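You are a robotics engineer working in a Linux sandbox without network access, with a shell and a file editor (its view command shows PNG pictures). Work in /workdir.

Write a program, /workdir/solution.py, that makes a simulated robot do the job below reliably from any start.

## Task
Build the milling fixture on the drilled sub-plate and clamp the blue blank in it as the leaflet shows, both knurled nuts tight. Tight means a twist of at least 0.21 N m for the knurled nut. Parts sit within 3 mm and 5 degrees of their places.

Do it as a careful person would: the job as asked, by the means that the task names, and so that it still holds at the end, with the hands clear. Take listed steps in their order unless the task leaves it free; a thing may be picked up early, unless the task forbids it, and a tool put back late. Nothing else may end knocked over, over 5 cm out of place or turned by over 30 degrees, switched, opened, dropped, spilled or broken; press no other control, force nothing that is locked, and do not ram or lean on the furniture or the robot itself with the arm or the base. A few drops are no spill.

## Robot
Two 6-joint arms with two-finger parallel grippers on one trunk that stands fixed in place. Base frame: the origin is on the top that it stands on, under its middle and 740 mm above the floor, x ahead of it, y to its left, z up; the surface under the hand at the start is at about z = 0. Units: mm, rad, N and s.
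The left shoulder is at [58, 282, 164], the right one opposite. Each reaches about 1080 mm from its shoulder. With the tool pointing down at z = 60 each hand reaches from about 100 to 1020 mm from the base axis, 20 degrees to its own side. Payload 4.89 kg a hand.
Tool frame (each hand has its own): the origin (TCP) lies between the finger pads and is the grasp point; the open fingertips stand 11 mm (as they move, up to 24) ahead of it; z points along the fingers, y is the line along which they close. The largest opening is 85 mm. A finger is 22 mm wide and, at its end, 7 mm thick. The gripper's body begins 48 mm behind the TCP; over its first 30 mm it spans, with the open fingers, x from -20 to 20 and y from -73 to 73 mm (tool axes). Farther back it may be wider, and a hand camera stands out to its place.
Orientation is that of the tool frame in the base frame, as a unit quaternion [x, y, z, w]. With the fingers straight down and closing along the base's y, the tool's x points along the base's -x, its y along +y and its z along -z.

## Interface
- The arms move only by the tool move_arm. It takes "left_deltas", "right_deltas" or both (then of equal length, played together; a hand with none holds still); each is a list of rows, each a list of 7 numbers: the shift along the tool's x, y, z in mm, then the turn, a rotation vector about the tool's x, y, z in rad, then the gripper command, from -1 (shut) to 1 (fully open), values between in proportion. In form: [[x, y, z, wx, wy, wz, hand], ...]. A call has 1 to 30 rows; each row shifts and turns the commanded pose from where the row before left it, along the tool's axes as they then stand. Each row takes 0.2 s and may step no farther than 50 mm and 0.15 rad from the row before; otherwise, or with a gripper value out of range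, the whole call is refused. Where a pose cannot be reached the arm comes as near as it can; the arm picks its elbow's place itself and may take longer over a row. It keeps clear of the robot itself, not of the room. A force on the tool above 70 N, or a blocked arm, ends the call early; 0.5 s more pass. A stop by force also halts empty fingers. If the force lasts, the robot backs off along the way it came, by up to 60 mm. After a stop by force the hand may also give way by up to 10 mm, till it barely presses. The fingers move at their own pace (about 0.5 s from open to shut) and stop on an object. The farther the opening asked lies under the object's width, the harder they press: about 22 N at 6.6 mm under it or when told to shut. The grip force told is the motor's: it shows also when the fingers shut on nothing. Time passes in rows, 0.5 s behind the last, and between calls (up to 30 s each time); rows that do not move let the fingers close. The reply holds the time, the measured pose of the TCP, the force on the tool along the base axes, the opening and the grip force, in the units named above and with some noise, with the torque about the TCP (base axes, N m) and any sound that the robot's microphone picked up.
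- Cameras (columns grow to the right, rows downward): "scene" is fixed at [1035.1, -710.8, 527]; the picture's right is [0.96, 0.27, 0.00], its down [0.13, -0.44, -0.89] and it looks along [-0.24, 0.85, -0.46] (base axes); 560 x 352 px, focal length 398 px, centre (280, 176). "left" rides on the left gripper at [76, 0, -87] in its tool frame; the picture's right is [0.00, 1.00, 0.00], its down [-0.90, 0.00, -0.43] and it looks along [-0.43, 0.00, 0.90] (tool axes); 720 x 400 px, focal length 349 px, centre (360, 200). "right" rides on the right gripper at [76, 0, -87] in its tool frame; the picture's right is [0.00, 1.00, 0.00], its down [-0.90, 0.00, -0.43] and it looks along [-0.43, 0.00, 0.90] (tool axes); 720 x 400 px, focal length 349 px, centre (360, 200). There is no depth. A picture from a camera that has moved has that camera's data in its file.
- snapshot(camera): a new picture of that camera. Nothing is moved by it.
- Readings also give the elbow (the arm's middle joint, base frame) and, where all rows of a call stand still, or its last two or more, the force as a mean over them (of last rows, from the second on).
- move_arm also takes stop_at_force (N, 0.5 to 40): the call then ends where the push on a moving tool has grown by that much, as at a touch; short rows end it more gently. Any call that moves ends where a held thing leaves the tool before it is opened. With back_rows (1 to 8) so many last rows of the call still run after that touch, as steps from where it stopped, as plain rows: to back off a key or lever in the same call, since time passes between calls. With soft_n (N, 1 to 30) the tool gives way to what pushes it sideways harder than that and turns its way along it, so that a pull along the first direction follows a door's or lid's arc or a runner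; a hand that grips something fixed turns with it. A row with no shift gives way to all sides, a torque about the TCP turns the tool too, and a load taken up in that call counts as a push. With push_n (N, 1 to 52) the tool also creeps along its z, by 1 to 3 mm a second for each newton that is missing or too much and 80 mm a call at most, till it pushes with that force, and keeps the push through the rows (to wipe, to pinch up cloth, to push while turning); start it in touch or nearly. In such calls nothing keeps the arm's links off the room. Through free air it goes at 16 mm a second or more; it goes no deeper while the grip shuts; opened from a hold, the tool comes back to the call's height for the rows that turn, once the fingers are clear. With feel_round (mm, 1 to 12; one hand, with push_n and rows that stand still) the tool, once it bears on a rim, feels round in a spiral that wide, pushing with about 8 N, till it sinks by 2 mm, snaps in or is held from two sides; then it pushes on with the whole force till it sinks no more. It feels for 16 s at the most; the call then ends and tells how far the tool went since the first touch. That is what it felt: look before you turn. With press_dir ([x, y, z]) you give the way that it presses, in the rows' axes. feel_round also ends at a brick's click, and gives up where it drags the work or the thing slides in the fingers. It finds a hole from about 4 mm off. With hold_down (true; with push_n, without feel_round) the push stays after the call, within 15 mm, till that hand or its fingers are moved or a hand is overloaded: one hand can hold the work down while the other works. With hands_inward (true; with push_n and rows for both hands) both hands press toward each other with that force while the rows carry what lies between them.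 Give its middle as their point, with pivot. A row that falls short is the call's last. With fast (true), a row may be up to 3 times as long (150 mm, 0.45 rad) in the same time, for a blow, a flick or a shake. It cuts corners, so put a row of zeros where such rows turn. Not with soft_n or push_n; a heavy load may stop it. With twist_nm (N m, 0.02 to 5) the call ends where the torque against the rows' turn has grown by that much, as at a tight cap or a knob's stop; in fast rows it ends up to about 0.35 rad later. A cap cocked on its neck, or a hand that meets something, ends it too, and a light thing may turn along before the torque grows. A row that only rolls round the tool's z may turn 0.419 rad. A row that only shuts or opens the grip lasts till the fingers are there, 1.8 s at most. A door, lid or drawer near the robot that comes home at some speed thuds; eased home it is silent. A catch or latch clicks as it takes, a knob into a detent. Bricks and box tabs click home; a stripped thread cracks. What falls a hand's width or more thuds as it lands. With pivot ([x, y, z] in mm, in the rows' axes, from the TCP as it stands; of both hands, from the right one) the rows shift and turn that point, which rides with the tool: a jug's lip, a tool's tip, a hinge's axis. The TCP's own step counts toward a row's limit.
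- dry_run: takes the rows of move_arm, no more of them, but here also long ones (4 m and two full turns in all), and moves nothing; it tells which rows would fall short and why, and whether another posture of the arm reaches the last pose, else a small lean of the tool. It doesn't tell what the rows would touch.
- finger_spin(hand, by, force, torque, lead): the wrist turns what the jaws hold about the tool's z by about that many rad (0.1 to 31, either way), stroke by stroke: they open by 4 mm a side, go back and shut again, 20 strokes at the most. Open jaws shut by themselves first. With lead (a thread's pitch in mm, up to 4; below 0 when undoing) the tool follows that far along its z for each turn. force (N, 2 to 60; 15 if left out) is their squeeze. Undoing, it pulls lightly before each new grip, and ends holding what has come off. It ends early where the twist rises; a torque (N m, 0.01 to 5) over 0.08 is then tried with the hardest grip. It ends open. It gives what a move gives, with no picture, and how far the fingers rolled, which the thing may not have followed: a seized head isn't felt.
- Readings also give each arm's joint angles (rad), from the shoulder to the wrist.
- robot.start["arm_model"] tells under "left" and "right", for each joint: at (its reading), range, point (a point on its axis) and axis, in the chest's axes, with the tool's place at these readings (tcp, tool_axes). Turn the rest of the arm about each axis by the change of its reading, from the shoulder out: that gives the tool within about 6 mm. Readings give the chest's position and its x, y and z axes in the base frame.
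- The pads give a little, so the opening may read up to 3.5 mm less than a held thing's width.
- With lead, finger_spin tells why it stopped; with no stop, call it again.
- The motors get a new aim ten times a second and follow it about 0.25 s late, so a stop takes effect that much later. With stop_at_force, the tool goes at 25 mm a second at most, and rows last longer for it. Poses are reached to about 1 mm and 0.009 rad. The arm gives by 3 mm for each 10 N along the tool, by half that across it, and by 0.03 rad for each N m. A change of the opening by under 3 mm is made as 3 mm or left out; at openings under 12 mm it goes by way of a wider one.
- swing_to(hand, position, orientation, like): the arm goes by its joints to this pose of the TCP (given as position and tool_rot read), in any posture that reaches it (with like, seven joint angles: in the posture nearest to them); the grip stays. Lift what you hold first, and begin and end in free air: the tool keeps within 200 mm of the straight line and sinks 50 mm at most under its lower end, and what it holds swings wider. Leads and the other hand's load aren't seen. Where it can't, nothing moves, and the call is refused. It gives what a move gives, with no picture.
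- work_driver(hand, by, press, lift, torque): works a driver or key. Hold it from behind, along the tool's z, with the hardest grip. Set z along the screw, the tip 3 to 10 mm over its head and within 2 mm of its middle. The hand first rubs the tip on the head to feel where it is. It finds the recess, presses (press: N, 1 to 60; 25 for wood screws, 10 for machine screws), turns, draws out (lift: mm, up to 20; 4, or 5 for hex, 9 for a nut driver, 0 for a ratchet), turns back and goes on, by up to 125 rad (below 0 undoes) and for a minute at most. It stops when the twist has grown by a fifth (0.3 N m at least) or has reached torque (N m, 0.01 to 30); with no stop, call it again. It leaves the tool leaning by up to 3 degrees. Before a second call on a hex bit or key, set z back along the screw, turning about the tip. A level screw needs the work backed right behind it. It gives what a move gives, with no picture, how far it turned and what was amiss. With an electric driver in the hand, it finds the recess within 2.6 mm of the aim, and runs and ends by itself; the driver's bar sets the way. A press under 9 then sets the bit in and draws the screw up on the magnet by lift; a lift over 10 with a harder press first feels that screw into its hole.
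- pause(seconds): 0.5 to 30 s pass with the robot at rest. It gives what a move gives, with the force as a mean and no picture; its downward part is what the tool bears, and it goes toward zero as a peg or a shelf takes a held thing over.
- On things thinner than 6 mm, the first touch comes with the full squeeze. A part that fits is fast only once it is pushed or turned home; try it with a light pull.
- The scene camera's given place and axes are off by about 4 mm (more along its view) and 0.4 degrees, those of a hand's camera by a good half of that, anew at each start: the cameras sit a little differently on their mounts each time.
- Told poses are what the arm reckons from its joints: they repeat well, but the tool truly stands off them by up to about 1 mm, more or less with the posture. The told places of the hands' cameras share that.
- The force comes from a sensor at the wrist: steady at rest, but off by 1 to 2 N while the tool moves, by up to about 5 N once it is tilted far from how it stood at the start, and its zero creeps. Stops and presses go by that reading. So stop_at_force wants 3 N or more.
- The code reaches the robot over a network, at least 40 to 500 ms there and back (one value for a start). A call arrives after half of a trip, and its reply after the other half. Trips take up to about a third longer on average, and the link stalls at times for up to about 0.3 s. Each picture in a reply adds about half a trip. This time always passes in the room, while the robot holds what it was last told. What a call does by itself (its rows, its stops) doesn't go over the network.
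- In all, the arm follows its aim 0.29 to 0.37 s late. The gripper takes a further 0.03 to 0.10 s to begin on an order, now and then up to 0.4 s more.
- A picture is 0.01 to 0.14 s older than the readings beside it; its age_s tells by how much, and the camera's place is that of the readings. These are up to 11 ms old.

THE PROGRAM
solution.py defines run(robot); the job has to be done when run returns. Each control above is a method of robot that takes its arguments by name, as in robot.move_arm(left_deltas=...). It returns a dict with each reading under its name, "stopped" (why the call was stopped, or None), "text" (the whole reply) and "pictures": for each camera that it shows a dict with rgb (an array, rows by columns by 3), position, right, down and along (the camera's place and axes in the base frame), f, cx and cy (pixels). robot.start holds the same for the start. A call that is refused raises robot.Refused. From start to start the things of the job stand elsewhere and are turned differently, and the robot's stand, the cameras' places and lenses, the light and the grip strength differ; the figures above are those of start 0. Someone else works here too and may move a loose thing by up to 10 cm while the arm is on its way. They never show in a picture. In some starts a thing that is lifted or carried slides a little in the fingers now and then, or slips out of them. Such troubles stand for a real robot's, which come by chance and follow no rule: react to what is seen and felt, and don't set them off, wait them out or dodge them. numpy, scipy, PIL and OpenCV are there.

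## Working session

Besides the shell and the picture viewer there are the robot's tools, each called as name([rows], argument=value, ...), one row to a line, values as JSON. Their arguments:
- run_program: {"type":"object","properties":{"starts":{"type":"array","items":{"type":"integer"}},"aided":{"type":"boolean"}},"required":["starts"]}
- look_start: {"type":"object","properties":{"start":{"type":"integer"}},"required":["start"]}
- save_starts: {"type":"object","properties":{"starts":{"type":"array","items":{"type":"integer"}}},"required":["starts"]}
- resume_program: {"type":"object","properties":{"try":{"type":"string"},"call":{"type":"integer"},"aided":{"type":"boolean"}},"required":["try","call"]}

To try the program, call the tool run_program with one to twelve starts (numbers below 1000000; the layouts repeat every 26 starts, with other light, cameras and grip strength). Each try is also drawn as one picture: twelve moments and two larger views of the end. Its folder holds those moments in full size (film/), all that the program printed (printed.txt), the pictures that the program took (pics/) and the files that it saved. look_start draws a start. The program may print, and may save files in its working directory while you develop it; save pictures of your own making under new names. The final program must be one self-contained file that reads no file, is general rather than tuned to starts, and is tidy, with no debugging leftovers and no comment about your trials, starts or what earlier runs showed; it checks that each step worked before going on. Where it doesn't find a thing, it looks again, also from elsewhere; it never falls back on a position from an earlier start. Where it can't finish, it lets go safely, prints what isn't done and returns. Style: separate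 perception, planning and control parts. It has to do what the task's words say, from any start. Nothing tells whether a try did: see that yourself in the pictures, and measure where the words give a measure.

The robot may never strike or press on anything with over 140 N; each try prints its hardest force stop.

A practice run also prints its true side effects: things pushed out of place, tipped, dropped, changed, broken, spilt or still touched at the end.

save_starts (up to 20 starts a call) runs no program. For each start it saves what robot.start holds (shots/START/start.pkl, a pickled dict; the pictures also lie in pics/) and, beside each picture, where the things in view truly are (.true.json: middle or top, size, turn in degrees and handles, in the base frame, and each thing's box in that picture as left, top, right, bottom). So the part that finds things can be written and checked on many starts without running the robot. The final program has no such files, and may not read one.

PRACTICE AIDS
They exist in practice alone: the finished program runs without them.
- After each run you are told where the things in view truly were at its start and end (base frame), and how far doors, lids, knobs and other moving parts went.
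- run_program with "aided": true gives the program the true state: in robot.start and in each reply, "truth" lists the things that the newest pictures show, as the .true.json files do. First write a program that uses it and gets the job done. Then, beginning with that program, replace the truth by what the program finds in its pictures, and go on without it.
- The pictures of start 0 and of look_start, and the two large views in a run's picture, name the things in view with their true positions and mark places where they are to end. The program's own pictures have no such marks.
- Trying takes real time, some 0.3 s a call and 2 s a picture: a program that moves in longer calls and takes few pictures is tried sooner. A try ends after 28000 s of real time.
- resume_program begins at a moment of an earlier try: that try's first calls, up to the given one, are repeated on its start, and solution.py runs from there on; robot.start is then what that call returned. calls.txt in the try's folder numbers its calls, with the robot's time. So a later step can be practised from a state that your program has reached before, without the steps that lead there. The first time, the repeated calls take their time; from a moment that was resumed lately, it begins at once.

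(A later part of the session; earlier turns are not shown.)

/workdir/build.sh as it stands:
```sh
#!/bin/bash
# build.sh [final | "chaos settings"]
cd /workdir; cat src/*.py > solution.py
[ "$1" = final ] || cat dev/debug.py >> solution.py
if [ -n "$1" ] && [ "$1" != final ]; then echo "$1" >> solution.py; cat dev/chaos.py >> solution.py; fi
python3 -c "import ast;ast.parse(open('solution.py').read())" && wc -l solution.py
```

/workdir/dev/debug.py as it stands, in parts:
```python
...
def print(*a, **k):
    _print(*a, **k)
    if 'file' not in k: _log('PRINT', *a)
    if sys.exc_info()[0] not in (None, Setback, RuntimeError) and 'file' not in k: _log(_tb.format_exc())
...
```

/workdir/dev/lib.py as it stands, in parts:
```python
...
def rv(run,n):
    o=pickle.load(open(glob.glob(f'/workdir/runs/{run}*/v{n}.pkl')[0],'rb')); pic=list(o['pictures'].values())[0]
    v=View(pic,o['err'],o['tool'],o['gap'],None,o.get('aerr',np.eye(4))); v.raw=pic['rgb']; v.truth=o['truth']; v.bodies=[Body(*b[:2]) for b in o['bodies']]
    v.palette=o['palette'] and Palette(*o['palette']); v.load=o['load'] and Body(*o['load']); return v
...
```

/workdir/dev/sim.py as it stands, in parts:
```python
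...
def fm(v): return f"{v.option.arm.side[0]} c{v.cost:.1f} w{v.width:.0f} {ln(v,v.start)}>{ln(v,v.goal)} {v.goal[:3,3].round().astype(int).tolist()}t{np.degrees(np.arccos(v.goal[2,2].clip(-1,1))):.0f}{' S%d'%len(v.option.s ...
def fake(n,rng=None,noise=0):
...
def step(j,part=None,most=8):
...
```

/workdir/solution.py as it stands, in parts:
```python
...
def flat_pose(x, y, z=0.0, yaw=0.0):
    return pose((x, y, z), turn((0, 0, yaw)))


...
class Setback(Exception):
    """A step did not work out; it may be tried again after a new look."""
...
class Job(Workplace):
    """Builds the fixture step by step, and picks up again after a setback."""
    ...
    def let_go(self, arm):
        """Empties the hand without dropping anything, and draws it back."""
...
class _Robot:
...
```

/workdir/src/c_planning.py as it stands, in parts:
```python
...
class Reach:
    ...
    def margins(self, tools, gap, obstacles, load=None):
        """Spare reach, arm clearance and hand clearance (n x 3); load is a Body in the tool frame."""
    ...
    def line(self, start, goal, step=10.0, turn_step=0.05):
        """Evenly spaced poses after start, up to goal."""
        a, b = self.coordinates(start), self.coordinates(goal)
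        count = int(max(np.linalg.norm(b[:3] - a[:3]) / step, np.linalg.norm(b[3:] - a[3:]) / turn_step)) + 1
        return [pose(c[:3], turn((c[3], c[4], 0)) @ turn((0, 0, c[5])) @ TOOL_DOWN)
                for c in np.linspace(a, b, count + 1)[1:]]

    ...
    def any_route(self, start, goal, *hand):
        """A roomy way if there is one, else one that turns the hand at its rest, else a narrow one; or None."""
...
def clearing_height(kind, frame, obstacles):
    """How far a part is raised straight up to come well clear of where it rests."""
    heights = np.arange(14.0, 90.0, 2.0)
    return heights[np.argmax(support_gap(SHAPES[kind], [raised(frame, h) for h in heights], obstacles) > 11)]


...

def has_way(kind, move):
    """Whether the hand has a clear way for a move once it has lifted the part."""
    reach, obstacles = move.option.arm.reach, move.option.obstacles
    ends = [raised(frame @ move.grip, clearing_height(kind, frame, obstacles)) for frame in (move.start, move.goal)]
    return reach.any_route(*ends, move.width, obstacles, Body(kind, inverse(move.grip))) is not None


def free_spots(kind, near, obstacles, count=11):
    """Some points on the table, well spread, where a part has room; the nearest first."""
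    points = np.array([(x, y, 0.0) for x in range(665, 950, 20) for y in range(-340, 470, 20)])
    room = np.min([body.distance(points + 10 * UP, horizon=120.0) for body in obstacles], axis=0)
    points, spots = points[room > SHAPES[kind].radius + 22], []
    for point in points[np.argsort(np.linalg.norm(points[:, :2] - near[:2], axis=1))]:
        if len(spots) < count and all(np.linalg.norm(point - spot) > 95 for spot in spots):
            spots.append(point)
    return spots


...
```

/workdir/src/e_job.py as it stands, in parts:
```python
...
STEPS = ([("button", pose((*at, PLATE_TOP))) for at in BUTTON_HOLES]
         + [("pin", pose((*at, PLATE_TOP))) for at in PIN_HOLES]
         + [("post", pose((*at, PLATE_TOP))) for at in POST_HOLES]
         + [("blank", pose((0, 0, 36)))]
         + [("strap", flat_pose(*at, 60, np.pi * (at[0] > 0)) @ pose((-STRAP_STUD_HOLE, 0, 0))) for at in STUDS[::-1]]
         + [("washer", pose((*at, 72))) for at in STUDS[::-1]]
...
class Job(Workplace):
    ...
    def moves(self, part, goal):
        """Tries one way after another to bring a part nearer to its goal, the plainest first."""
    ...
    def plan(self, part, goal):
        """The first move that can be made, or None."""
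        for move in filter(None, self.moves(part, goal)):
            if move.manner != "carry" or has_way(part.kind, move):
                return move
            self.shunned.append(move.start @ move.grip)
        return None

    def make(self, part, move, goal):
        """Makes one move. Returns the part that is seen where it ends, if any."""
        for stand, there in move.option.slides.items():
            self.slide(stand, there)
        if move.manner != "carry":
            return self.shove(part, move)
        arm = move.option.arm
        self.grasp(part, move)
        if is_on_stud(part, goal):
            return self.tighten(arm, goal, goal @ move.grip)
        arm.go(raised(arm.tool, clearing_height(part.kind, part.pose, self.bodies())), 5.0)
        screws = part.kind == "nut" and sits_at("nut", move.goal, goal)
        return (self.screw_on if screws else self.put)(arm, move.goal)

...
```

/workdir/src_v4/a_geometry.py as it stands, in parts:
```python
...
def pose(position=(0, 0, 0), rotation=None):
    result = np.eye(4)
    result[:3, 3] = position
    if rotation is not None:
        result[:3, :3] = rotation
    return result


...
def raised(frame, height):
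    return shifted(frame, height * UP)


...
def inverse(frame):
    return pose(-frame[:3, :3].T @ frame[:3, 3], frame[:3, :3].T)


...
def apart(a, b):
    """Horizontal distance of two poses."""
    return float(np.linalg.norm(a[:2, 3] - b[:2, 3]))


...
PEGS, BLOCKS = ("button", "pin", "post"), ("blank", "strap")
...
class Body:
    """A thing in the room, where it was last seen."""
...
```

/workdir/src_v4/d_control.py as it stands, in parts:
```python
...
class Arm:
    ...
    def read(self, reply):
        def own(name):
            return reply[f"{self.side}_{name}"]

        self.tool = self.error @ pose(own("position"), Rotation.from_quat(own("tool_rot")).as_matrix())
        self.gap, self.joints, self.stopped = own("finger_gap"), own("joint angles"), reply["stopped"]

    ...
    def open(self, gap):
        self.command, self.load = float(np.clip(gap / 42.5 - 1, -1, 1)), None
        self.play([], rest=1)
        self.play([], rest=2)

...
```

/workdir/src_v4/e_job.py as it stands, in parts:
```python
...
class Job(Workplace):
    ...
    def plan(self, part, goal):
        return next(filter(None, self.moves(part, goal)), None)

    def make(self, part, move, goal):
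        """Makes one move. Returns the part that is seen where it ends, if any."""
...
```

```bash
cd /workdir && export OMP_NUM_THREADS=1 && cat > /tmp/t190.py <<'EOF'
import sys; sys.argv=['x']
exec(open('/workdir/dev/sim.py').read())
v=rv('036_start190',32)
j=fake(8)
B=v.bodies
print([(b.kind,b.pose[:3,3].round()) for b in B])
j.plate=[b for b in B if b.kind=='plate'][0]; j.rack=[b for b in B if b.kind=='rack'][0]
j.stands={b:b.pose for b in B if b.kind=='stand'}
rest=[b for b in B if b.kind not in('plate','rack','stand')]
j.placed=[b for b in rest if b.kind in ('button','pin')]+[Body('pin',j.plate.pose@STEPS[4][1])]
j.loose=[b for b in rest if b.kind not in ('button','pin')]
j.steps=list(STEPS[5:])
j.holes=[b.pose for b in rv('036_start190',20).bodies if b.kind in PEGS]+[j.plate.pose@p for k,p in STEPS if k in PEGS]
kind,place=j.steps[0]; goal=j.plate.pose@place
part=min((b for b in j.loose if b.kind==kind),key=lambda b:apart(b.pose,goal))
for m in filter(None,j.moves(part,goal)):
    t=time.time(); print(fm(m),has_way(kind,m),time.time()-t); break
print(step(j))
EOF
python3 /tmp/t190.py
```

```text
[('plate', array([836., 110.,  -0.])), ('rack', array([ 841., -189.,   -0.])), ('stand', array([582., 212.,  -0.])), ('stand', array([216., 107.,  -0.])), ('nut', array([943., 314.,  -0.])), ('blank', array([1002.,   38.,   -0.])), ('washer', array([887., 357.,   0.])), ('nut', array([988., 401.,  -0.])), ('washer', array([942., 423.,   0.])), ('strap', array([823., 364.,  -0.])), ('strap', array([741., 361.,  -0.])), ('post', array([ 816., -211.,   18.])), ('post', array([ 816., -255.,   18.])), ('button', array([836., 168.,  24.])), ('button', array([852.,  52.,  24.])), ('button', array([820.,  52.,  24.])), ('pin', array([836., 134.,  24.]))]
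l c11.7 w20 -53>-52 [836, 238, 24]t0 S2 True 1.114145040512085
post: l c11.7 w20 -53>-52 [836, 238, 24]t0 S2 4s
```

```bash
cd /workdir && export OMP_NUM_THREADS=1 && cat >> /tmp/t190.py <<'EOF'
v=rv('036_start190',35); B=v.bodies
post=min((b for b in B if b.kind=='post'),key=lambda b:np.linalg.norm(b.pose[:2,3]-(816,-211)))
obs=[b for b in B if b is not post]
print([(b.kind,b.pose[:3,3].round()) for b in obs if b.kind=='stand'])
r=j.left.reach
start=post.pose.copy(); start[:2,3]=(815.6,-211.9)
load=Body('post',inverse(m.grip))
a=raised(start@m.grip,clearing_height('post',start,obs)); b=raised(m.goal@m.grip,clearing_height('post',m.goal,obs))
for gap in (20,19.6,17):
  print(r.margins([a,b],gap,obs,load), r.any_route(a,b,gap,obs,load) is not None)
print('plan',r.margins([raised(m.start@m.grip,clearing_height('post',m.start,m.option.obstacles)),b],20,m.option.obstacles,load))
w=r.any_route(raised(m.start@m.grip,clearing_height('post',m.start,m.option.obstacles)),b,20,m.option.obstacles,load)
print([x[:3,3].round() for x in w])
print(r.margins(r.line(a,b,30),20,obs,load))
EOF
python3 /tmp/t190.py | tail -n +4
```

```text
[('stand', array([579., -99.,   0.])), ('stand', array([219., -90.,  -0.]))]
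[[ 6.34  6.06 13.  ]
 [77.85 84.49 13.  ]] True
[[ 6.34  6.06 13.  ]
 [77.85 84.49 13.  ]] True
[[ 6.34  6.06 13.  ]
 [77.85 84.49 13.  ]] True
plan [[ 6.11 12.   13.  ]
 [77.85 88.61 13.  ]]
[array([ 819., -200.,   87.]), array([839., 249., 201.]), array([839., 249.,  81.])]
[[ 18.41   4.97  13.37]
 [ 29.57  12.87  13.75]
 [ 39.78  23.95   4.65]
 [ 48.99  30.99 -11.17]
 [ 57.18  37.65   2.98]
 [ 64.32  43.36   6.89]
 [ 70.4   62.63   3.53]
 [ 75.4   74.32  -2.58]
 [ 79.33  85.54   1.06]
 [ 82.19  91.15  -1.17]
 [ 84.    90.35  -2.93]
 [ 84.76  88.45  -1.  ]
 [ 84.51  86.9   -0.13]
 [ 83.25  85.72   2.11]
 [ 81.03  84.92  -1.96]
 [ 77.85  84.49  13.  ]]
```

```bash
cd /workdir && python3 - <<'EOF'
p='src/c_planning.py'; s=open(p).read()
a=s.index('def has_way(kind, move):'); b=s.index('def free_spots(')
s=s[:a]+s[b:]; open(p,'w').write(s)
p='src/e_job.py'; s=open(p).read()
a=s.index('        """The first move that can be made, or None."""'); b=s.index('    def make(self, part, move, goal):')
s=s[:a]+'        return next(filter(None, self.moves(part, goal)), None)\n\n'+s[b:]; open(p,'w').write(s)
EOF
diff -r src src_v4; ls dev; sed -n 218,232p runs/036_start190/calls.txt | cut -c1-200; ls runs/035_start13 | head -30; tail -40 runs/035_start13/solution.py 2>/dev/null | cut -c1-200
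```

```text
diff -r src/c_planning.py src_v4/c_planning.py
70c70
<         links += [(elbow + share * (wrist - elbow) + self.fore_offset * inward, 62 - 14 * share if share < 0.85 else 64)
---
>         links += [(elbow + share * (wrist - elbow) + self.fore_offset * inward, 62 - 14 * share)
72c72
<         links += [(wrist + offset * inward, 64 if offset < 0 else 50) for offset in (-15, 50, 90, 130)]
---
>         links += [(wrist + offset * inward, 50) for offset in (-15, 50, 90, 130)]
diff -r src/e_job.py src_v4/e_job.py
438c438
<         """Lowers whatever the hand holds onto a free spot of the table, or else where it is."""
---
>         """Lowers whatever the hand holds onto a free spot of the table."""
440c440
<         level = arm.height - apply(load.pose, load.shape.corners)[:, 2].min()
---
>         drop = apply(load.pose, load.shape.corners)[:, 2].min()
442c442
<             tool = shifted(arm.tool, spot - load.middle * (1, 1, 0) + (level - arm.height) * UP)
---
>             tool = shifted(arm.tool, spot - load.middle * (1, 1, 0) - drop * UP)
444,450c444,447
<                 with suppress(Setback):
<                     arm.travel(raised(tool, 30.0), self.bodies())
<                 break
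<         way = [raised(arm.tool, -depth) for depth in np.linspace(0, arm.height - level + 20, 20)]
<         roomy = arm.reach.margins(way[1:], arm.gap, self.bodies())[:, 1] > 0
<         arm.probe(way[np.cumprod(roomy).sum()])
<         self.last_seen = arm.tool[:3, 3] * (1, 1, 0)
---
>                 arm.travel(raised(tool, 30.0), self.bodies())
>                 arm.probe(raised(tool, -20.0))
>                 self.last_seen = spot
>                 return
base.py
cal.pkl
cal.py
cases.py
chaos.py
debug.py
edge.txt
ev
geo.py
kin.py
lg
lib.py
mc.py
mc2
mv.py
show.py
sim.py
t1.py
t10.py
t11.py
t12.py
t13.py
t14.py
t15.py
t16.py
t17.py
t18.py
t19.py
t2.py
t20.py
t21.py
t22.py
t23.py
t3.py
t4.py
t5.py
t6.py
t7.py
t8.py
t9.py
x_drop.py
218 412.8 s move_arm
219 414.1 s move_arm
220 414.2 s snapshot
221 416.2 s move_arm
222 417.6 s move_arm
223 420.9 s move_arm
224 422.2 s move_arm
225 423.3 s move_arm
226 424.4 s move_arm
227 426.6 s move_arm
228 435.4 s move_arm
229 436.6 s move_arm
230 439.1 s move_arm
231 440.9 s move_arm
232 444.9 s move_arm
calls.txt
film
film.png
log.txt
pics
printed.txt
solution.py
v1.pkl
v10.pkl
v11.pkl
v12.pkl
v13.pkl
v14.pkl
v15.pkl
v16.pkl
v17.pkl
v18.pkl
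v19.pkl
v2.pkl
v20.pkl
v21.pkl
v22.pkl
v23.pkl
v24.pkl
v25.pkl
v26.pkl
v27.pkl
v28.pkl
v29.pkl
v3.pkl
    if sys.exc_info()[0] not in (None, Setback, RuntimeError) and 'file' not in k: _log(_tb.format_exc())
_run = run
def run(robot):
    try: _run(_Robot(robot))
    except Exception: _log(_tb.format_exc()); print(_tb.format_exc()[-600:])
    _log('END cpu', round(_time.process_time()))

# ---- DEV edge test
CAL={'left': ([[0.9999976659527858, 0.0020991545767765447, 0.0005115066406831625, 2.3181799264114455], [-0.0020992143319432024, 0.9999977898827934, 0.00011631301377437721, 0.35664199816637193], [-0.00
MODEL={'left': {'at': [0.01187, -0.01012, 0.0, 1.49941, 1.48911, 1.57115, 0.01187], 'range': [[-2.96706, 2.96706], [-1.65806, 1.95477], [0.0, 0.0], [0.03491, 2.86234], [-1.15192, 4.76475], [-2.96706, 
_run2=run
def run(robot):
    class W:
        Refused=robot.Refused
        def __getattr__(s,n): return getattr(robot,n)
    w=W(); st=dict(robot.start); st['pictures']={s:robot.snapshot(camera=s)['pictures'][s] for s in ('left','right')}
    st['arm_model']=MODEL; st.setdefault('chest position',[-0.1,0.1,164.1]); w.start=st
    _run2(w)
def _survey(j):
    j.plate=Body('plate',np.array(CAL['left'][1])); j.rack=Body('rack',flat_pose(840,-190,0,np.pi/2))
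    for a in (j.left,j.right):
        e,f,t,m=map(np.array,CAL[a.side]); a.mount_error=e; a.palette=Palette(t,m); a.correct(j.plate.pose@inverse(f))
    j.left.command=j.left.gap/42.5-1
    for x,y,yaw in ((561,48,5),(214,110,180)): j.stands[Body('stand',flat_pose(x,-95,0,deg(yaw)))]=flat_pose(x,y,0,deg(yaw))
    for k,p in STEPS[:7]: j.placed.append(Body(k,j.plate.pose@p))
    j.steps=j.steps[7:]; j.holes=[b.pose for b in j.placed]
    for k,x,y,yaw in (('blank',986,38,114),('strap',724,389,234),('strap',705,282,269),('washer',858,318,0),('washer',838,453,0),('nut',978,282,0),('nut',940,336,0)):
        j.loose.append(Body(k,flat_pose(x,y,0,deg(yaw))))
Job.survey=_survey
_do=Job.do_step; _todo={'strap':(1062,400,80),'washer':(1064,330,0),'nut':(1060,420,0)}
def _do2(j,kind,goal):
    if kind in _todo:
        x,y,yaw=_todo.pop(kind); part=min((b for b in j.loose if b.kind==kind),key=lambda b:apart(b.pose,goal)); far=flat_pose(x,y,0,deg(yaw))
        m=plan_move(j.options(part),kind,part.pose,far,[],False); _log('EDGE',kind,_fmt(m))
        if m:
            arm=m.option.arm; j.grasp(part,m); arm.go(raised(arm.tool,25.0),5.0); home=m.goal@inverse(arm.load.pose)
            arm.travel(raised(home,20),j.bodies()); arm.probe(raised(home,-3)); arm.open(opening(arm.width)); arm.withdraw(j.bodies()+[Body(kind,far)]); j.park(arm)
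            j.book(Body(kind,shifted(far,(-80,0,0))))
    return _do(j,kind,goal)
Job.do_step=_do2
```

```bash
cd /workdir && export OMP_NUM_THREADS=1 && ./build.sh && python3 - <<'EOF'
import pickle,numpy as np
o=pickle.load(open('runs/036_start190/v35.pkl','rb'))
st=pickle.load(open('shots/8/start.pkl','rb'))
L=lambda a:np.asarray(a).tolist()
code=f'''
# ---- DEV let_go test
MODEL={st['arm_model']!r}
BODIES={[(k,L(p)) for k,p in o['bodies']]!r}
def run(robot):
    class W:
        Refused=robot.Refused
        def __getattr__(s,n): return getattr(robot,n)
    w=W(); st=dict(robot.start); st['pictures']={{s:robot.snapshot(camera=s)['pictures'][s] for s in ('left','right')}}
    st['arm_model']=MODEL; st.setdefault('chest position',[-0.1,0.1,164.1]); w.start=st
    j=Job(_Robot(w)); B=[Body(k,np.array(p)) for k,p in BODIES]
    j.plate,j.rack=B[:2]; j.stands={{b:b.pose for b in B if b.kind=='stand'}}
    post=min((b for b in B if b.kind=='post'),key=lambda b:np.linalg.norm(b.pose[:2,3]-(816,-211)))
    j.loose=[b for b in B[2:] if b.kind!='stand' and b is not post]
    a=j.left; a.command=-1.0; a.width=20.0
    lifted=flat_pose(815.6,-211.9,18+a.height-50.9)
    a.load=Body('post',inverse(a.tool)@lifted)
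    def no(*x,**k): raise Setback('no clear way')
    a.travel=no
    print('before',a.tool[:3,3],a.gap)
    j.let_go(a)
    print('after',a.tool[:3,3],a.gap,j.last_seen)
'''
open('solution.py','a').write(code)
EOF
python3 -c "import ast;ast.parse(open('/workdir/solution.py').read())"
```

```text
2257 solution.py
```

resume_program(try="036_start190", call=227, aided=true)

```text
start 190: the program ran to its end; ended at 435 s after 6 calls; force stops 0; side effects: sample leaflet was pushed out of place; picture: runs/037_start190/film.png
truly, at the start (base frame, mm): heel post middle [815.0, -256.0, 34.0], turned -180.0 degrees; heel post middle [815.0, -212.0, 34.0], turned -180.0 degrees; locating pin middle [815.0, -168.0, 26.0], turned -180.0 degrees; locating pin middle [815.0, -124.0, 26.0], turned -180.0 degrees; rest button middle [865.0, -256.0, 18.0], turned -180.0 degrees; rest button middle [865.0, -212.0, 18.0], turned -180.0 degrees; rest button middle [865.0, -168.0, 18.0], turned -180.0 degrees; milling blank middle [1001.0, 38.0, 12.0], turned 80.0 degrees; strap clamp middle [740.0, 361.0, 6.0], turned 75.0 degrees; thick washer middle [886.0, 357.0, 4.0], turned -150.0 degrees; strap clamp middle [823.0, 364.0, 6.0], turned 78.0 degrees; thick washer middle [941.0, 423.0, 4.0], turned 165.0 degrees; knurled nut middle [942.0, 314.0, 9.0], turned -177.0 degrees; knurled nut middle [988.0, 400.0, 9.0], turned -177.0 degrees; leaflet middle [580.0, 209.0, 133.0], turned 84.0 degrees; leaflet middle [214.0, 110.0, 133.0], turned -90.0 degrees
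truly, at the end (base frame, mm): heel post middle [815.0, -256.0, 34.0], turned -180.0 degrees; heel post middle [815.0, -212.0, 34.0], turned -180.0 degrees; locating pin middle [835.0, 86.0, 32.0], turned -15.0 degrees; locating pin middle [835.0, 134.0, 32.0], turned 120.0 degrees; rest button middle [819.0, 52.0, 24.0], turned 60.0 degrees; rest button middle [851.0, 52.0, 24.0], turned 121.0 degrees; rest button middle [835.0, 168.0, 24.0], turned 150.0 degrees; milling blank middle [1001.0, 38.0, 12.0], turned 80.0 degrees; strap clamp middle [740.0, 361.0, 6.0], turned 75.0 degrees; thick washer middle [886.0, 357.0, 4.0], turned -150.0 degrees; strap clamp middle [823.0, 364.0, 6.0], turned 78.0 degrees; thick washer middle [941.0, 423.0, 4.0], turned 165.0 degrees; knurled nut middle [942.0, 314.0, 9.0], turned -177.0 degrees; knurled nut middle [988.0, 400.0, 9.0], turned -177.0 degrees; leaflet middle [579.0, -99.0, 133.0], turned 84.0 degrees
before [ 818.7 -200.1   74.6] 19.9
after [ 829.7 -158.1   84.4] 31.9 [ 818.8 -200.     0. ]
```

```bash
cd /workdir && G="NONE|LOOP|NOROUTE|Error" dev/mc2 "5000 60" "6000 60"; wc -l /tmp/m1.txt /tmp/m2.txt
```

```text
  11 /tmp/m1.txt
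  21 /tmp/m2.txt
  32 total
```

```bash
cd /workdir && cat src/a_geometry.py
```

```text
"""Builds the milling fixture on the sub-plate and clamps the blank in it.

The file has five parts: geometry (shapes of the parts), perception (finding them in the hand
cameras' pictures), planning (reach and clearance), control (guarded motions) and the job itself.
Lengths are in mm, angles in rad, forces in N; poses are 4 x 4 matrices in the base frame.
"""
import itertools
from collections import Counter
from contextlib import suppress
from copy import copy
from dataclasses import dataclass, field
from functools import cache, cached_property

import cv2
import numpy as np
from scipy.optimize import least_squares
from scipy.spatial import ConvexHull
from scipy.spatial.transform import Rotation

# ======================================================================================
# Geometry
# ======================================================================================

UP = np.array([0.0, 0.0, 1.0])
TOOL_DOWN = np.diag([-1.0, 1.0, -1.0])
deg = np.radians


def unit(v):
    return v / np.maximum(np.linalg.norm(v, axis=-1, keepdims=True), 1e-9)


def wrap(angle):
    return (angle + np.pi) % (2 * np.pi) - np.pi


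def turn(vector):
    return Rotation.from_rotvec(np.asarray(vector, float)).as_matrix()


def turn_vector(matrix):
    return Rotation.from_matrix(matrix).as_rotvec()


def pose(position=(0, 0, 0), rotation=None):
    result = np.eye(4)
    result[:3, 3] = position
    if rotation is not None:
        result[:3, :3] = rotation
    return result


def flat_pose(x, y, z=0.0, yaw=0.0):
    return pose((x, y, z), turn((0, 0, yaw)))


def shifted(frame, shift):
    """The pose moved along the base axes."""
    return pose(frame[:3, 3] + shift, frame[:3, :3])


def raised(frame, height):
    return shifted(frame, height * UP)


def backed(tool, distance):
    return shifted(tool, -distance * tool[:3, 2])


def inverse(frame):
    return pose(-frame[:3, :3].T @ frame[:3, 3], frame[:3, :3].T)


def apply(frame, points):
    return np.asarray(points, float) @ frame[:3, :3].T + frame[:3, 3]


def on_all(frames, points):
    """Points placed by each of several poses."""
    return points @ frames[:, :3, :3].transpose(0, 2, 1) + frames[:, None, :3, 3]


def yaw_of(frame):
    return np.arctan2(frame[1, 0], frame[0, 0])


def apart(a, b):
    """Horizontal distance of two poses."""
    return float(np.linalg.norm(a[:2, 3] - b[:2, 3]))


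def is_near(a, b, distance, angle):
    """Whether two level poses differ by less than a distance and a turn."""
    return apart(a, b) < distance and abs(wrap(yaw_of(a) - yaw_of(b))) < angle


def align(a, b):
    """The smallest rotation that takes direction a to direction b."""
    axis = np.cross(a, b)
    return turn(unit(axis) * np.arctan2(np.linalg.norm(axis), a @ b))


class Round:
    """An upright cylinder or cone, from radius r at z0 to r_top at z1."""

    def __init__(self, r, z0, z1, r_top=None, at=(0.0, 0.0), rims=(True, True)):
        self.r, self.z0, self.z1 = r, z0, z1
        self.r_top = r if r_top is None else r_top
        self.at, self.rims = np.array(at, float), rims
        self.corners = np.vstack([circle(*at, z0, r, 8.0), circle(*at, z1, self.r_top, 8.0)])[:, :3]

    def distance(self, points):
        side = np.linalg.norm(points[..., :2] - self.at, axis=-1) - max(self.r, self.r_top)
        end = np.maximum(self.z0 - points[..., 2], points[..., 2] - self.z1)
        return np.hypot(np.maximum(side, 0), np.maximum(end, 0)) + np.minimum(np.maximum(side, end), 0)

    def hides(self, eye, points, grow):
        ray, start = points - eye, eye[:2] - self.at
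        a, b = (ray[:, :2] ** 2).sum(1) + 1e-9, ray[:, :2] @ start
        square = b * b - a * (start @ start - (min(self.r, self.r_top) + grow) ** 2)
        root = np.sqrt(np.maximum(square, 0))
        ends = (np.array([[self.z0 - grow], [self.z1 + grow]]) - eye[2]) / (ray[:, 2] + 1e-9)
        enter = np.maximum((-b - root) / a, ends.min(0))
        leave = np.minimum((-b + root) / a, ends.max(0))
        return (square > 0) & (np.maximum(enter, 0) < np.minimum(leave, 1))

    def edges(self, eye, step):
        found = [circle(*self.at, z, r, step)
                 for z, r, drawn in zip((self.z0, self.z1), (self.r, self.r_top), self.rims) if drawn]
        toward = eye[:2] - self.at
        spread = np.arccos(min(1.0, self.r / max(np.linalg.norm(toward), 1e-6)))
        for sign in (-1, 1):
            angle = np.arctan2(toward[1], toward[0]) + sign * spread
            way = np.array([np.cos(angle), np.sin(angle)])
            found.append(segment((*(self.at + way * self.r), self.z0),
                                 (*(self.at + way * self.r_top), self.z1), step))
        return found


class Block:
    """The convex hull of some corners."""

    BEVELS = unit(np.array([v for v in itertools.product((-2, -1, 0, 1, 2), repeat=3)
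                            if max(map(abs, v)) == 2], float))

    def __init__(self, corners, drawn=True):
        self.corners = np.array(corners, float)
        hull = ConvexHull(self.corners)
        self.faces = np.unique(hull.equations.round(6), axis=0)
        normals = np.vstack([self.faces[:, :3], self.BEVELS])
        self.planes = np.column_stack([normals, -(self.corners @ normals.T).max(0)]).astype(np.float32)
        on_face = np.abs(self.corners @ self.faces[:, :3].T + self.faces[:, 3]) < 0.01
        pairs = itertools.combinations(range(len(self.corners)), 2) if drawn else ()
        self.lines = [self.corners[[i, j]] for i, j in pairs if (on_face[i] & on_face[j]).sum() >= 2]

    def distance(self, points):
        return (self.planes @ np.vstack([points.T, np.ones(len(points))]).astype(np.float32)).max(0)

    def hides(self, eye, points, grow):
        height = self.faces[:, :3] @ eye + self.faces[:, 3] - grow
        rate = (points - eye) @ self.faces[:, :3].T + 1e-9
        crossing = -height / rate
        enter = np.where(rate < 0, crossing, 0).max(1)
        leave = np.where(rate > 0, crossing, 1).min(1)
        return np.maximum(enter, 0) < np.minimum(leave, 1)

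    def edges(self, eye, step):
        return [segment(a, b, step) for a, b in self.lines]


def box(half_x, half_y, z0, z1, drawn=True):
    return Block(list(itertools.product((-half_x, half_x), (-half_y, half_y), (z0, z1))), drawn)


def circle(x, y, z, r, step):
    """A level circle in short pieces, each a row of its middle and its span."""
    angle = np.linspace(0, 2 * np.pi, max(16, int(2 * np.pi * r / step)), endpoint=False)
    cos, sin, zero = r * np.cos(angle), r * np.sin(angle), np.zeros_like(angle)
    return np.stack([x + cos, y + sin, z + zero, -sin * angle[1], cos * angle[1], zero], 1)


def segment(a, b, step):
    """A straight line in short pieces, each a row of its middle and its span."""
    a, b = np.array(a, float), np.array(b, float)
    count = int(np.clip(np.linalg.norm(b - a) / step, 1, 40))
    share = (np.arange(count)[:, None] + 0.5) / count
    return np.hstack([a + share * (b - a), np.tile((b - a) / count, (count, 1))])


class Shape:
    """Convex solids, with the rims of holes as (x, y, z, radius) and further lines as pairs of ends."""

    def __init__(self, solids, holes=(), lines=(), step=1.5):
        self.solids, self.step = solids, step
        self.marks = [circle(*hole, 1.5) for hole in holes] + [segment(*line, step) for line in lines]
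        self.bores = np.array([hole[:2] for hole in holes] + [s.at for s in solids if isinstance(s, Round)])
        self.corners = corners = np.vstack([solid.corners for solid in solids])
        self.low, self.high = corners.min(0), corners.max(0)
        self.middle = (self.low + self.high) / 2
        self.radius = np.linalg.norm(self.high - self.low) / 2
        self.skin = np.vstack([edge[:, :3] for solid in solids for edge in solid.edges(UP * 1e3, 8.0)]
                              + [segment(*line, 8.0)[:, :3] for line in lines]
                              + [corners] + [(x, y, self.low[2]) for x, y, _, _ in holes])

    def distance(self, points):
        return np.min([solid.distance(points) for solid in self.solids], axis=0)

    def hides(self, eye, points, grow):
        return np.any([solid.hides(eye, points, grow) for solid in self.solids], axis=0)

    def outline(self, eye):
        """The pieces (n x 6) of the edges that show from the eye."""
        edges = np.vstack([edge for solid in self.solids for edge in solid.edges(eye, self.step)] + self.marks)
        return edges[~self.hides(eye, edges[:, :3] + 1.5 * unit(eye - edges[:, :3]), -0.25)]


# The sub-plate's frame: origin on the table, x along its length toward the single rest button.
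PLATE_TOP, STUD_TOP, RACK_TOP, SHANK = 24.0, 90.0, 18.0, 12.0
BUTTON_HOLES = [(58.0, 0.0), (-58.0, -16.0), (-58.0, 16.0)]
PIN_HOLES = [(24.0, 0.0), (-24.0, 0.0)]
POST_HOLES = [(128.0, 0.0), (-128.0, 0.0)]
STUDS = [(92.0, 0.0), (-92.0, 0.0)]
RACK_HOLES = [(x, y) for x in (-66.0, -22.0, 22.0, 66.0) for y in (-25.0, 25.0)]
SCREWS = [(x, y) for x in (-145.0, 145.0) for y in (-47.0, 47.0)]
STRAP_STUD_HOLE, STRAP_HEEL_HOLE = 5.0, -31.0
STAND_TOP, STAND_FOOT, STAND_HEEL = np.array([(-55.5, 0.0, 264.5), (98.0, 0.0, 0.0), (-97.3, 0.0, 2.0)])
STAND_SIDE = np.array([0.0, 214.0, 0.0])
STAND_LINES = ([(edge - STAND_SIDE, edge + STAND_SIDE) for edge in (STAND_TOP, STAND_FOOT, STAND_HEEL)]
               + [(STAND_FOOT + side, end + side) for end in (STAND_TOP, STAND_HEEL)
                  for side in (STAND_SIDE, -STAND_SIDE)])


def peg(*solids):
    """A part whose origin is the shoulder above its shank."""
    return Shape([Round(3.9, -SHANK + 1, 0, rims=(True, False)), *solids])


def across(points, half_width):
    return [(x, sign * half_width, z) for x, z in points for sign in (-1, 1)]


def through(x, radius, height):
    """Both rims of a hole through a part."""
    return [(x, 0, z, radius) for z in (0.3, height - 0.3)]


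# Loose parts have their origin in the middle of their underside; a strap's nose points along x.
SHAPES = {
    "plate": Shape([box(160, 62, 0, PLATE_TOP)] + [Round(4, PLATE_TOP, STUD_TOP - 3, at=at) for at in STUDS],
                   [(*at, PLATE_TOP - 0.7, 4.5) for at in BUTTON_HOLES + PIN_HOLES + POST_HOLES]
                   + [(*at, PLATE_TOP + 0.2, 6.0) for at in SCREWS], step=4),
    "rack": Shape([box(88, 45, 0, RACK_TOP)], [(*at, RACK_TOP - 0.5, 4.5) for at in RACK_HOLES], step=4),
    "button": peg(Round(8, 0, 12, 7.6)),
    "pin": peg(Round(8, 0, 10), Round(5, 10, 23, rims=(True, False)), Round(5, 23, 28, 3, rims=(False, True))),
    "post": peg(Round(10, 0, 36), Round(3, 36, 43)),
    "blank": Shape([box(72, 27, 0, 24)], [(*at, 23.5, 5.7) for at in PIN_HOLES], step=3),
    "strap": Shape([Block(across([(-43, 0), (-43, 12), (23, 0), (23, 12)], 13) + across([(43, 0), (43, 5)], 9))],
                   through(STRAP_STUD_HOLE, 5.5, 12) + through(STRAP_HEEL_HOLE, 4.5, 12), step=2),
    "washer": Shape([Round(11.5, 0, 8)], through(0, 4.7, 8)),
    "nut": Shape([Round(9, 0, 6, rims=(True, False)), Round(14.7, 6, 18)], through(0, 4.2, 18)),
    "stand": Shape([Block(across([(98, 0), (-54.3, 265), (-56.7, 263.6), (95, 0)], 214), drawn=False),
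                    box(96, 214, 0, 2, drawn=False),
                    Block(across([(90, 0), (-90, 0), (-40, 228)], 135), drawn=False)], lines=STAND_LINES, step=10),
}
PEGS, BLOCKS = ("button", "pin", "post"), ("blank", "strap")


@dataclass(eq=False)
class Body:
    """A thing in the room, where it was last seen."""
    kind: str
    pose: np.ndarray
    shape: Shape = field(default=None, repr=False)

    def __post_init__(self):
        self.shape = self.shape or SHAPES[self.kind]

    @property
    def middle(self):
        return apply(self.pose, self.shape.middle)

    def distance(self, points, radii=0.0, horizon=40.0):
        """Distance from spheres; beyond the horizon it is that of the bounding box."""
        local = apply(inverse(self.pose), points)
        outside = np.maximum(abs(local - self.shape.middle) - (self.shape.high - self.shape.middle), 0)
        result = np.sqrt(np.einsum("...i,...i", outside, outside))
        near = result - radii < horizon
        if near.any():
            result[near] = self.shape.distance(local[near])
        return result - radii


def support_gap(shape, frames, bodies):
    """How far a part hovers at each pose; below zero, how deep it sinks in, holes and studs aside."""
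    points = on_all(np.asarray(frames), shape.skin)
    gap = points[..., 2].min(1)
    for body in bodies:
        clear = body.distance(points, horizon=10.0)
        sunk = clear < 0
        if sunk.any() and len(body.shape.bores):
            local = apply(inverse(body.pose), points[sunk])[:, None, :2]
            clear[sunk] *= np.linalg.norm(local - body.shape.bores, axis=2).min(1) > 5.5
        gap = np.minimum(gap, clear.min(1))
    return gap


def is_upright(frame):
    return abs(frame[2, 2]) > 0.995


def lies_flat(frame):
    """Whether a part lies the right way up on the table itself."""
    return is_upright(frame) and frame[2, 2] > 0 and frame[2, 3] < 2


def fingertip(gap):
    """How far the fingertips stand ahead of the TCP; the linkage carries them forward as they shut."""
    return np.sqrt(57.5 ** 2 - (gap / 2 - 5.7) ** 2) - 33.0


def finger_spheres(gap):
    """Both fingers as spheres (x, y, z, radius) in the tool frame."""
    half, tip = gap / 2, fingertip(gap)
    one = [(x, half + y, tip, 0) for x in (-11, 0, 11) for y in (0, 7)]
    one += [(x, half + 3.7, tip - z, 3.7) for x in (-7.4, -2.5, 2.5, 7.4) for z in (3.7, 9, 15, 21, 27, 33)]
    one += [(x, half + 7, tip - z, 6.5) for x in (-4.5, 4.5) for z in (12, 20, 28, 36)]
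    one += [(x, half + 24, tip - 50, 10) for x in (-5, 5)]
    for share in (0.0, 0.3, 0.6):
        one += [(x, (half + 9) * (1 - share) + 13 * share, (tip - 46) * (1 - share) - 78 * share, 9)
                for x in (-11, 0, 11)]
    for share in (0.35, 0.7, 1.0):
        one.append((0, (half + 24) * (1 - share) + (55 + gap / 12) * share,
                    (tip - 50) * (1 - share) - (63 + gap / 3.6) * share, 14))
    one = np.array(one, float)
    return np.vstack([one, one * (1, -1, 1, 1)])


PALM_SPHERES = np.array([(0, -24, -74, 22), (0, 24, -74, 22), (0, 0, -68, 21), (0, 0, -120, 46),
                         (0, 0, -160, 44), (0, 0, -200, 44), (0, 0, -245, 48), (0, 0, -270, 44),
                         (80, -9, -92, 21), (80, 9, -92, 21), (55, 0, -108, 12),
                         (-46, -10, -98, 24), (-46, 10, -98, 24)], float)
```

```bash
cd /workdir && sed -n 1,330p src/b_perception.py
```

```text
# ======================================================================================
# Perception
# ======================================================================================

class View:
    """One picture, with its camera's pose (x right, y down, z along) and the hand that took it."""

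    def __init__(self, picture, mount_error=np.eye(4), tool=None, gap=85.0, palette=None, arm_error=np.eye(4)):
        axes = np.stack([picture["right"], picture["down"], picture["along"]], 1)
        self.told = arm_error @ pose(picture["position"], Rotation.from_matrix(axes).as_matrix())
        self.camera = self.told @ mount_error
        self.f, self.centre = picture["f"], np.array([picture["cx"], picture["cy"]]) - 0.5
        self.rgb = cv2.GaussianBlur(picture["rgb"].astype(np.float32), (0, 0), 0.7)
        self.size = np.array(self.rgb.shape[1::-1])
        self.tool, self.gap, self.palette = tool, gap, palette

    @property
    def eye(self):
        return self.camera[:3, 3]

    def pixels(self, local):
        """Pixels of points given in the camera's frame."""
        return self.centre + self.f * local[..., :2] / np.maximum(local[..., 2:], 1.0)

    def project(self, points):
        return self.pixels(apply(inverse(self.camera), points))

    def on_level(self, pixels, z):
        """Where the rays through these pixels meet a level plane."""
        flat = (np.asarray(pixels, float) - self.centre) / self.f
        rays = np.concatenate([flat, np.ones_like(flat[..., :1])], -1) @ self.camera[:3, :3].T
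        return self.eye + rays * ((z - self.eye[2]) / np.minimum(rays[..., 2:], -1e-3))

    def sample(self, pixels, image=None):
        pixels = pixels.astype(np.float32)
        return cv2.remap(self.rgb if image is None else image, pixels[..., 0], pixels[..., 1],
                         cv2.INTER_LINEAR, borderMode=cv2.BORDER_REPLICATE)

    def hand_mask(self, margin=1.0):
        """The pixels that the fingers cover."""
        mask = np.zeros(self.rgb.shape[:2], np.uint8)
        if self.tool is not None:
            spheres = finger_spheres(self.gap)
            local = apply(inverse(self.camera) @ self.tool, spheres[:, :3])
            radii = self.f * (spheres[:, 3] + margin) * np.linalg.norm(local, axis=1) / local[:, 2] ** 2
            for (u, v), radius, depth in zip(self.pixels(local), radii, local[:, 2]):
                if depth > 20:
                    cv2.circle(mask, (round(u), round(v)), round(radius), 1, -1)
        return mask > 0

    def shows(self, points, blockers=()):
        """Which points lie in the picture with neither a finger nor a body before them."""
        pixels = self.project(points)
        clear = np.all((pixels > 3) & (pixels < self.size - 4), axis=1)
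        if self.tool is not None:
            spheres = finger_spheres(self.gap)
            centres = apply(self.tool, spheres[:, :3]) - self.eye
            length = np.linalg.norm(points - self.eye, axis=1, keepdims=True)
            along = np.clip(((points - self.eye) / length) @ centres.T, 0, length)
            reach = ((points - self.eye) / length) @ centres.T
            square = (centres ** 2).sum(1) - 2 * along * reach + along ** 2
            clear &= np.all(square > (spheres[:, 3] + 1.3) ** 2, axis=1)
        for body in blockers:
            back = inverse(body.pose)
            lifted = points + 3.0 * unit(self.eye - points)
            clear &= ~body.shape.hides(apply(back, self.eye), apply(back, lifted), 0.4)
        return clear & (points[:, 2] > -3)

    def visible_edges(self, shape, frame, blockers):
        edges = shape.outline(apply(inverse(frame), self.eye))
        return edges[self.shows(apply(frame, edges[:, :3]), blockers)] if len(edges) else edges

    def edge_pixels(self, edges, to_camera):
        """Pixels of edge points, and the edges' normals in the picture."""
        pixels = self.pixels(apply(to_camera, edges[:, :3]))
        tangents = unit(self.pixels(apply(to_camera, edges[:, :3] + 0.2 * edges[:, 3:])) - pixels)
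        return pixels, tangents[:, ::-1] * (1, -1)

    def contrast(self, pixels, normals):
        """How strongly the colour changes along the normals, relative to the brightness there."""
        before, after = self.sample(pixels - 0.8 * normals), self.sample(pixels + 0.8 * normals)
        return np.linalg.norm(after - before, axis=-1) / ((after + before).mean(-1) / 2 + 45)

    @cached_property
    def edge_maps(self):
        """For each of some directions, how surely each pixel lies on an edge with that normal."""
        right, down = (cv2.Sobel(self.rgb, -1, *order, scale=0.2) for order in ((1, 0), (0, 1)))
        brightness = self.rgb.mean(2) + 45
        return np.array([edge_support(np.linalg.norm(right * np.cos(a) + down * np.sin(a), axis=2) / brightness)
                         for a in np.arange(12) * np.pi / 12], np.float32)

    def agreement(self, edges, frame, shifts):
        """For each shift (base axes), the share of the pieces of an outline that lie on edges."""
        edges = edges[::1 + len(edges) // 120]
        _, normals = self.edge_pixels(edges, inverse(self.camera) @ frame)
        ways = np.round(np.arctan2(normals[:, 1], normals[:, 0]) * 12 / np.pi).astype(int) % 12
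        local = apply(inverse(self.camera) @ frame, edges[:, :3])[None] + (shifts @ self.camera[:3, :3])[:, None]
        pixels = np.clip(np.round(self.pixels(local)), 0, self.size - 1).astype(int)
        return self.edge_maps[ways, pixels[..., 1], pixels[..., 0]].mean(1)


EDGE_CONTRAST = 0.10


def edge_support(contrast):
    return contrast ** 2 / (contrast ** 2 + EDGE_CONTRAST ** 2)


def nearest_edges(view, pixels, normals, reach):
    """Offset of the best edge within reach along each normal, and how sure that edge is."""
    offsets = np.arange(-reach - 0.5, reach + 0.6, 0.5)
    contrast = view.contrast(pixels[:, None] + offsets[None, :, None] * normals[:, None], normals[:, None])
    left, middle, right = contrast[:, :-2], contrast[:, 1:-1], contrast[:, 2:]
    merit = np.sqrt(middle) * ((middle >= left) & (middle > right)) * np.exp(-(offsets[1:-1] / reach) ** 2)
    rows, best = np.arange(len(pixels)), merit.argmax(1)
    left, middle, right = left[rows, best], middle[rows, best], right[rows, best]
    fine = 0.25 * (right - left) / np.maximum(2 * middle - left - right, 1e-6)
    return offsets[1:-1][best] + np.clip(fine, -0.5, 0.5), edge_support(middle) * (merit[rows, best] > 0)


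def fit_edges(views, edges, to_camera, spread, reaches=(4, 3, 2, 2, 1.5)):
    """Fits parameters, zero at first, so that each view's edges lie on edges of its picture.

    to_camera(parameters, view) places the edges before the camera; spread is the parameters'
    standard deviation before the fit. Returns the parameters and the share of edges matched.
    """
    spread = np.asarray(spread, float)
    values, quality = np.zeros(len(spread)), 0.0
    pairs = [(view, part) for view, part in zip(views, edges) if len(part)]
    for reach in reaches if pairs else ():
        slopes, offsets, weights = [], [], []
        for view, part in pairs:
            pixels, normals = view.edge_pixels(part, to_camera(values, view))
            offset, weight = nearest_edges(view, pixels, normals, reach)
            moved = [view.pixels(apply(to_camera(values + nudge, view), part[:, :3]))
                     for nudge in np.diag(spread * 0.01)]
            slopes.append(np.stack([((m - pixels) * normals).sum(1) * 100 for m in moved], 1))
            offsets.append(offset)
            weights.append(weight)
        slope, offset, weight = np.vstack(slopes), np.concatenate(offsets), np.concatenate(weights)
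        step = np.zeros(len(spread))
        for _ in range(5):
            trust = weight / (1 + ((offset - slope @ step) / (0.35 * reach)) ** 2)
            step = np.linalg.solve((slope.T * trust) @ slope + np.eye(len(spread)),
                                   (slope.T * trust) @ offset - values / spread)
        values = values + step * spread
        quality = float(np.mean(weight * np.exp(-0.5 * ((offset - slope @ step) / 0.8) ** 2)))
    return values, quality


def nudged(frame, values, axes=np.eye(3), about=None):
    """The pose shifted by values[:3] and turned by values[3:], both along the given axes."""
    about = frame[:3, 3] if about is None else about
    rotation = turn(axes @ values[3:])
    return pose(about + axes @ values[:3] + rotation @ (frame[:3, 3] - about), rotation @ frame[:3, :3])


def best_shift(view, shape, frame, blockers, shifts):
    """The shift (of those given, base axes) that brings a shape's outline best onto edges."""
    edges = view.visible_edges(shape, frame, blockers)
    if len(edges) < 12:
        return frame, 0.0
    scores = view.agreement(edges, frame, shifts)
    return shifted(frame, shifts[scores.argmax()]), float(scores.max())


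def grid(span, step, a=(1, 0, 0), b=(0, 1, 0)):
    ticks = np.arange(-round(span / step), round(span / step) + 1) * step
    return (ticks[:, None, None] * np.array(a) + ticks[None, :, None] * np.array(b)).reshape(-1, 3)


def refine(views, shape, frame, blockers, spread, axes=np.eye(3), about=None, reaches=(4, 3, 2, 2, 1.5)):
    """Fits a pose to the pictures; spread holds the uncertainty of its three shifts and turns."""
    edges = [view.visible_edges(shape, frame, blockers) for view in views]
    if sum(map(len, edges)) < 12:
        return frame, 0.0
    values, quality = fit_edges(views, edges, lambda v, view: inverse(view.camera) @ nudged(frame, v, axes, about),
                                np.maximum(spread, 1e-6), reaches)
    return nudged(frame, values, axes, about), quality


def locate(view, kind, frame, blockers, span=5.0, yaw_span=0.0):
    """Finds a resting part close to where it is expected. Returns its pose and the fit's quality."""
    shape = SHAPES[kind]
    step = max(0.7, np.linalg.norm(frame[:3, 3] - view.eye) / view.f * 1.3)
    yaws = np.linspace(-yaw_span, yaw_span, 1 + 2 * int(yaw_span / deg(2)))
    tries = [best_shift(view, shape, nudged(frame, np.array([0, 0, 0, 0, 0, yaw])), blockers, grid(span, step))
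             for yaw in yaws]
    frame = max(tries, key=lambda found: found[1])[0]
    return refine([view], shape, frame, blockers, (3, 3, 0.1, 0, 0, 0.05 if yaw_span else 0), reaches=(2.5, 2, 1.5))


def dark_spots(view):
    """Pixels of small round spots that are much darker than what surrounds them."""
    grey = view.rgb.mean(2)
    around = cv2.morphologyEx(grey, cv2.MORPH_CLOSE, np.ones((25, 25), np.uint8))
    _, _, stats, centres = cv2.connectedComponentsWithStats((grey < 0.62 * around).astype(np.uint8))
    width, height, area = stats[1:, 2], stats[1:, 3], stats[1:, 4]
    keep = (area > 12) & (area < 500) & (area > 0.55 * width * height) & (np.abs(np.log(width / height)) < 0.6)
    return centres[1:][keep]


def find_plate(view):
    """The sub-plate's pose from its pattern of holes, or None."""
    pattern = np.array(BUTTON_HOLES + PIN_HOLES + POST_HOLES + SCREWS) @ (1, 1j)
    spots = view.on_level(dark_spots(view), PLATE_TOP)[:, :2] @ (1, 1j)
    best, most = None, 7.0
    for i, j in itertools.permutations(range(len(spots)), 2):
        for m, n in ((3, 6), (4, 5), (0, 4), (5, 6), (7, 10), (8, 9)):
            factor = (spots[j] - spots[i]) / (pattern[n] - pattern[m])
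            if abs(abs(factor) - 1) < 0.035:
                origin = spots[i] - factor * pattern[m]
                miss = np.abs(origin + factor * pattern[:, None] - spots).min(1)
                matched = np.exp(-(miss / 4) ** 2).sum()
                if matched > most:
                    best, most = flat_pose(origin.real, origin.imag, 0, np.angle(factor)), matched
    return best


def match_plate(view, plate, blockers):
    """Where the sub-plate seems to lie to a camera that may be off in any direction, and the fit's quality."""
    ray, spread = unit(plate[:3, 3] - view.eye), (3, 3, 3, 0.005, 0.005, 0.01)
    fits = [locate(view, "plate", shifted(plate, depth * ray), blockers, 14, deg(2)) for depth in range(-16, 17, 4)]
    for _ in range(2):
        fits = [refine([view], SHAPES["plate"], frame, blockers, spread, reaches=(4, 3, 2, 1.5))
                for frame, _ in sorted(fits, key=lambda fit: -fit[1])[:3]]
    return max(fits, key=lambda fit: fit[1])


def calibrate(views, plate, blockers):
    """Finds how a hand's camera truly sits on its mount, from several views of the sub-plate.

    Returns that error as a pose in the camera's frame, the plate's pose and the fit's quality.
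    """
    spread = np.array([2.5, 2.5, 3.5] + [0.005] * 3 + [4, 4, 0.05, 1e-4, 1e-4, 0.02])
    matches = {view: match_plate(view, plate, blockers) for view in views}
    views = [view for view in views if matches[view][1] > 0.65 * max(quality for _, quality in matches.values())]
    points = [view.visible_edges(SHAPES["plate"], matches[view][0], blockers) for view in views]
    pixels = [view.project(apply(matches[view][0], edges[:, :3])) for view, edges in zip(views, points)]

    def to_camera(values, view):
        return inverse(view.told @ nudged(np.eye(4), values[:6])) @ nudged(plate, values[6:])

    def misfit(scaled):
        errors = [view.pixels(apply(to_camera(scaled * spread, view), edges[:, :3])) - wanted
                  for view, edges, wanted in zip(views, points, pixels)]
        return np.concatenate([error.ravel() * 0.3 for error in errors] + [scaled])

    rough = least_squares(misfit, np.zeros(12)).x * spread
    fine, quality = fit_edges(views, points, lambda v, view: to_camera(rough + v, view), spread / 2, (2, 1.5, 1.5))
    return nudged(np.eye(4), (rough + fine)[:6]), nudged(plate, (rough + fine)[6:]), quality


def hue(rgb):
    """Red and blue against green, which shade hardly changes."""
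    logs = np.log(rgb + 10.0)
    return logs[..., ::2] - logs[..., 1:2]


@dataclass
class Palette:
    """The hues of the table and of bare metal, as one camera sees them."""
    table: np.ndarray
    metal: np.ndarray

    @classmethod
    def around(cls, view, plate):
        points = grid(220, 10)
        inside = (abs(points[:, 0]) < 150) & (abs(points[:, 1]) < 55)
        beside = (abs(points[:, 1]) > 85) & (abs(points[:, 1]) < 130)
        samples = [apply(plate, points[beside]), apply(plate, points[inside] + PLATE_TOP * UP)]
        return cls(*(np.median(hue(view.sample(view.project(p[view.shows(p)])[None])[0]), axis=0) for p in samples))

    def classes(self, view):
        """Masks of the pixels that are grey or warm, blue, and red."""
        hues = hue(cv2.GaussianBlur(view.rgb, (0, 0), 0.8))
        way = self.metal - self.table
        greyness = (hues - self.table) @ way / (way @ way)
        red = hues[..., 0] - self.metal[0] > 0.45
        return greyness > 0.55, (hues[..., 1] - self.table[1] > 0.2) & (greyness < 0.3), red


def footprint(view, bodies, grow=3, solids=slice(None)):
    """The pixels that these bodies cover."""
    mask = np.zeros(view.rgb.shape[:2], np.uint8)
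    for body in bodies:
        for solid in body.shape.solids[solids]:
            local = apply(inverse(view.camera) @ body.pose, solid.corners)
            if local[:, 2].min() > 10:
                cv2.fillConvexPoly(mask, cv2.convexHull(view.pixels(local).clip(-2e4, 2e4).astype(np.int32)), 1)
    return cv2.dilate(mask, np.ones((2 * grow + 1,) * 2, np.uint8)) > 0


def blobs(view, mask, level):
    """The mask's patches as rectangles on a level: pose (x along the longer side), length, width."""
    mask = cv2.morphologyEx((mask & ~view.hand_mask(2.0)).astype(np.uint8), cv2.MORPH_OPEN, np.ones((3, 3), np.uint8))
    for contour in cv2.findContours(mask, cv2.RETR_EXTERNAL, cv2.CHAIN_APPROX_SIMPLE)[0]:
        if cv2.contourArea(contour) > 25:
            centre, sides, angle = cv2.minAreaRect(view.on_level(contour[:, 0], level)[:, :2].astype(np.float32))
            yield flat_pose(*centre, 0, deg(angle + 90 * (sides[1] > sides[0]))), max(sides), min(sides)


GOOD_FIT, FAIR_FIT = 0.45, 0.33       # small shiny parts that lie on their sides often fit no better than fairly


def find_loose(view, fixed):
    """The blank, straps, washers and nuts that lie on the table, as (quality, Body)."""
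    grey, blue, _ = view.palette.classes(view)
    free = ~footprint(view, fixed)
    guesses = [[("blank", frame)] for frame, length, width in blobs(view, blue & free, 12)
               if 100 < length < 190 and 35 < width < 95]
    for frame, length, width in blobs(view, grey & free, 10):
        if 62 < length < 115 and 16 < width < 50:
            guesses.append([("strap", frame), ("strap", frame @ flat_pose(0, 0, 0, np.pi))])
        elif 15 < length < 55 and width > 12:
            guesses.append([("washer", frame), ("nut", frame)])
    found = []
    for options in guesses:
        fits = [(kind, *locate(view, kind, frame, fixed, *SEARCH[kind])) for kind, frame in options]
        kind, frame, quality = max(fits, key=lambda fit: fit[2])
        if quality > GOOD_FIT:
            found.append((quality, Body(kind, frame)))
    return found


SEARCH = {"blank": (16, deg(8)), "strap": (12, deg(8)), "washer": (7, 0), "nut": (12, 0)}
```

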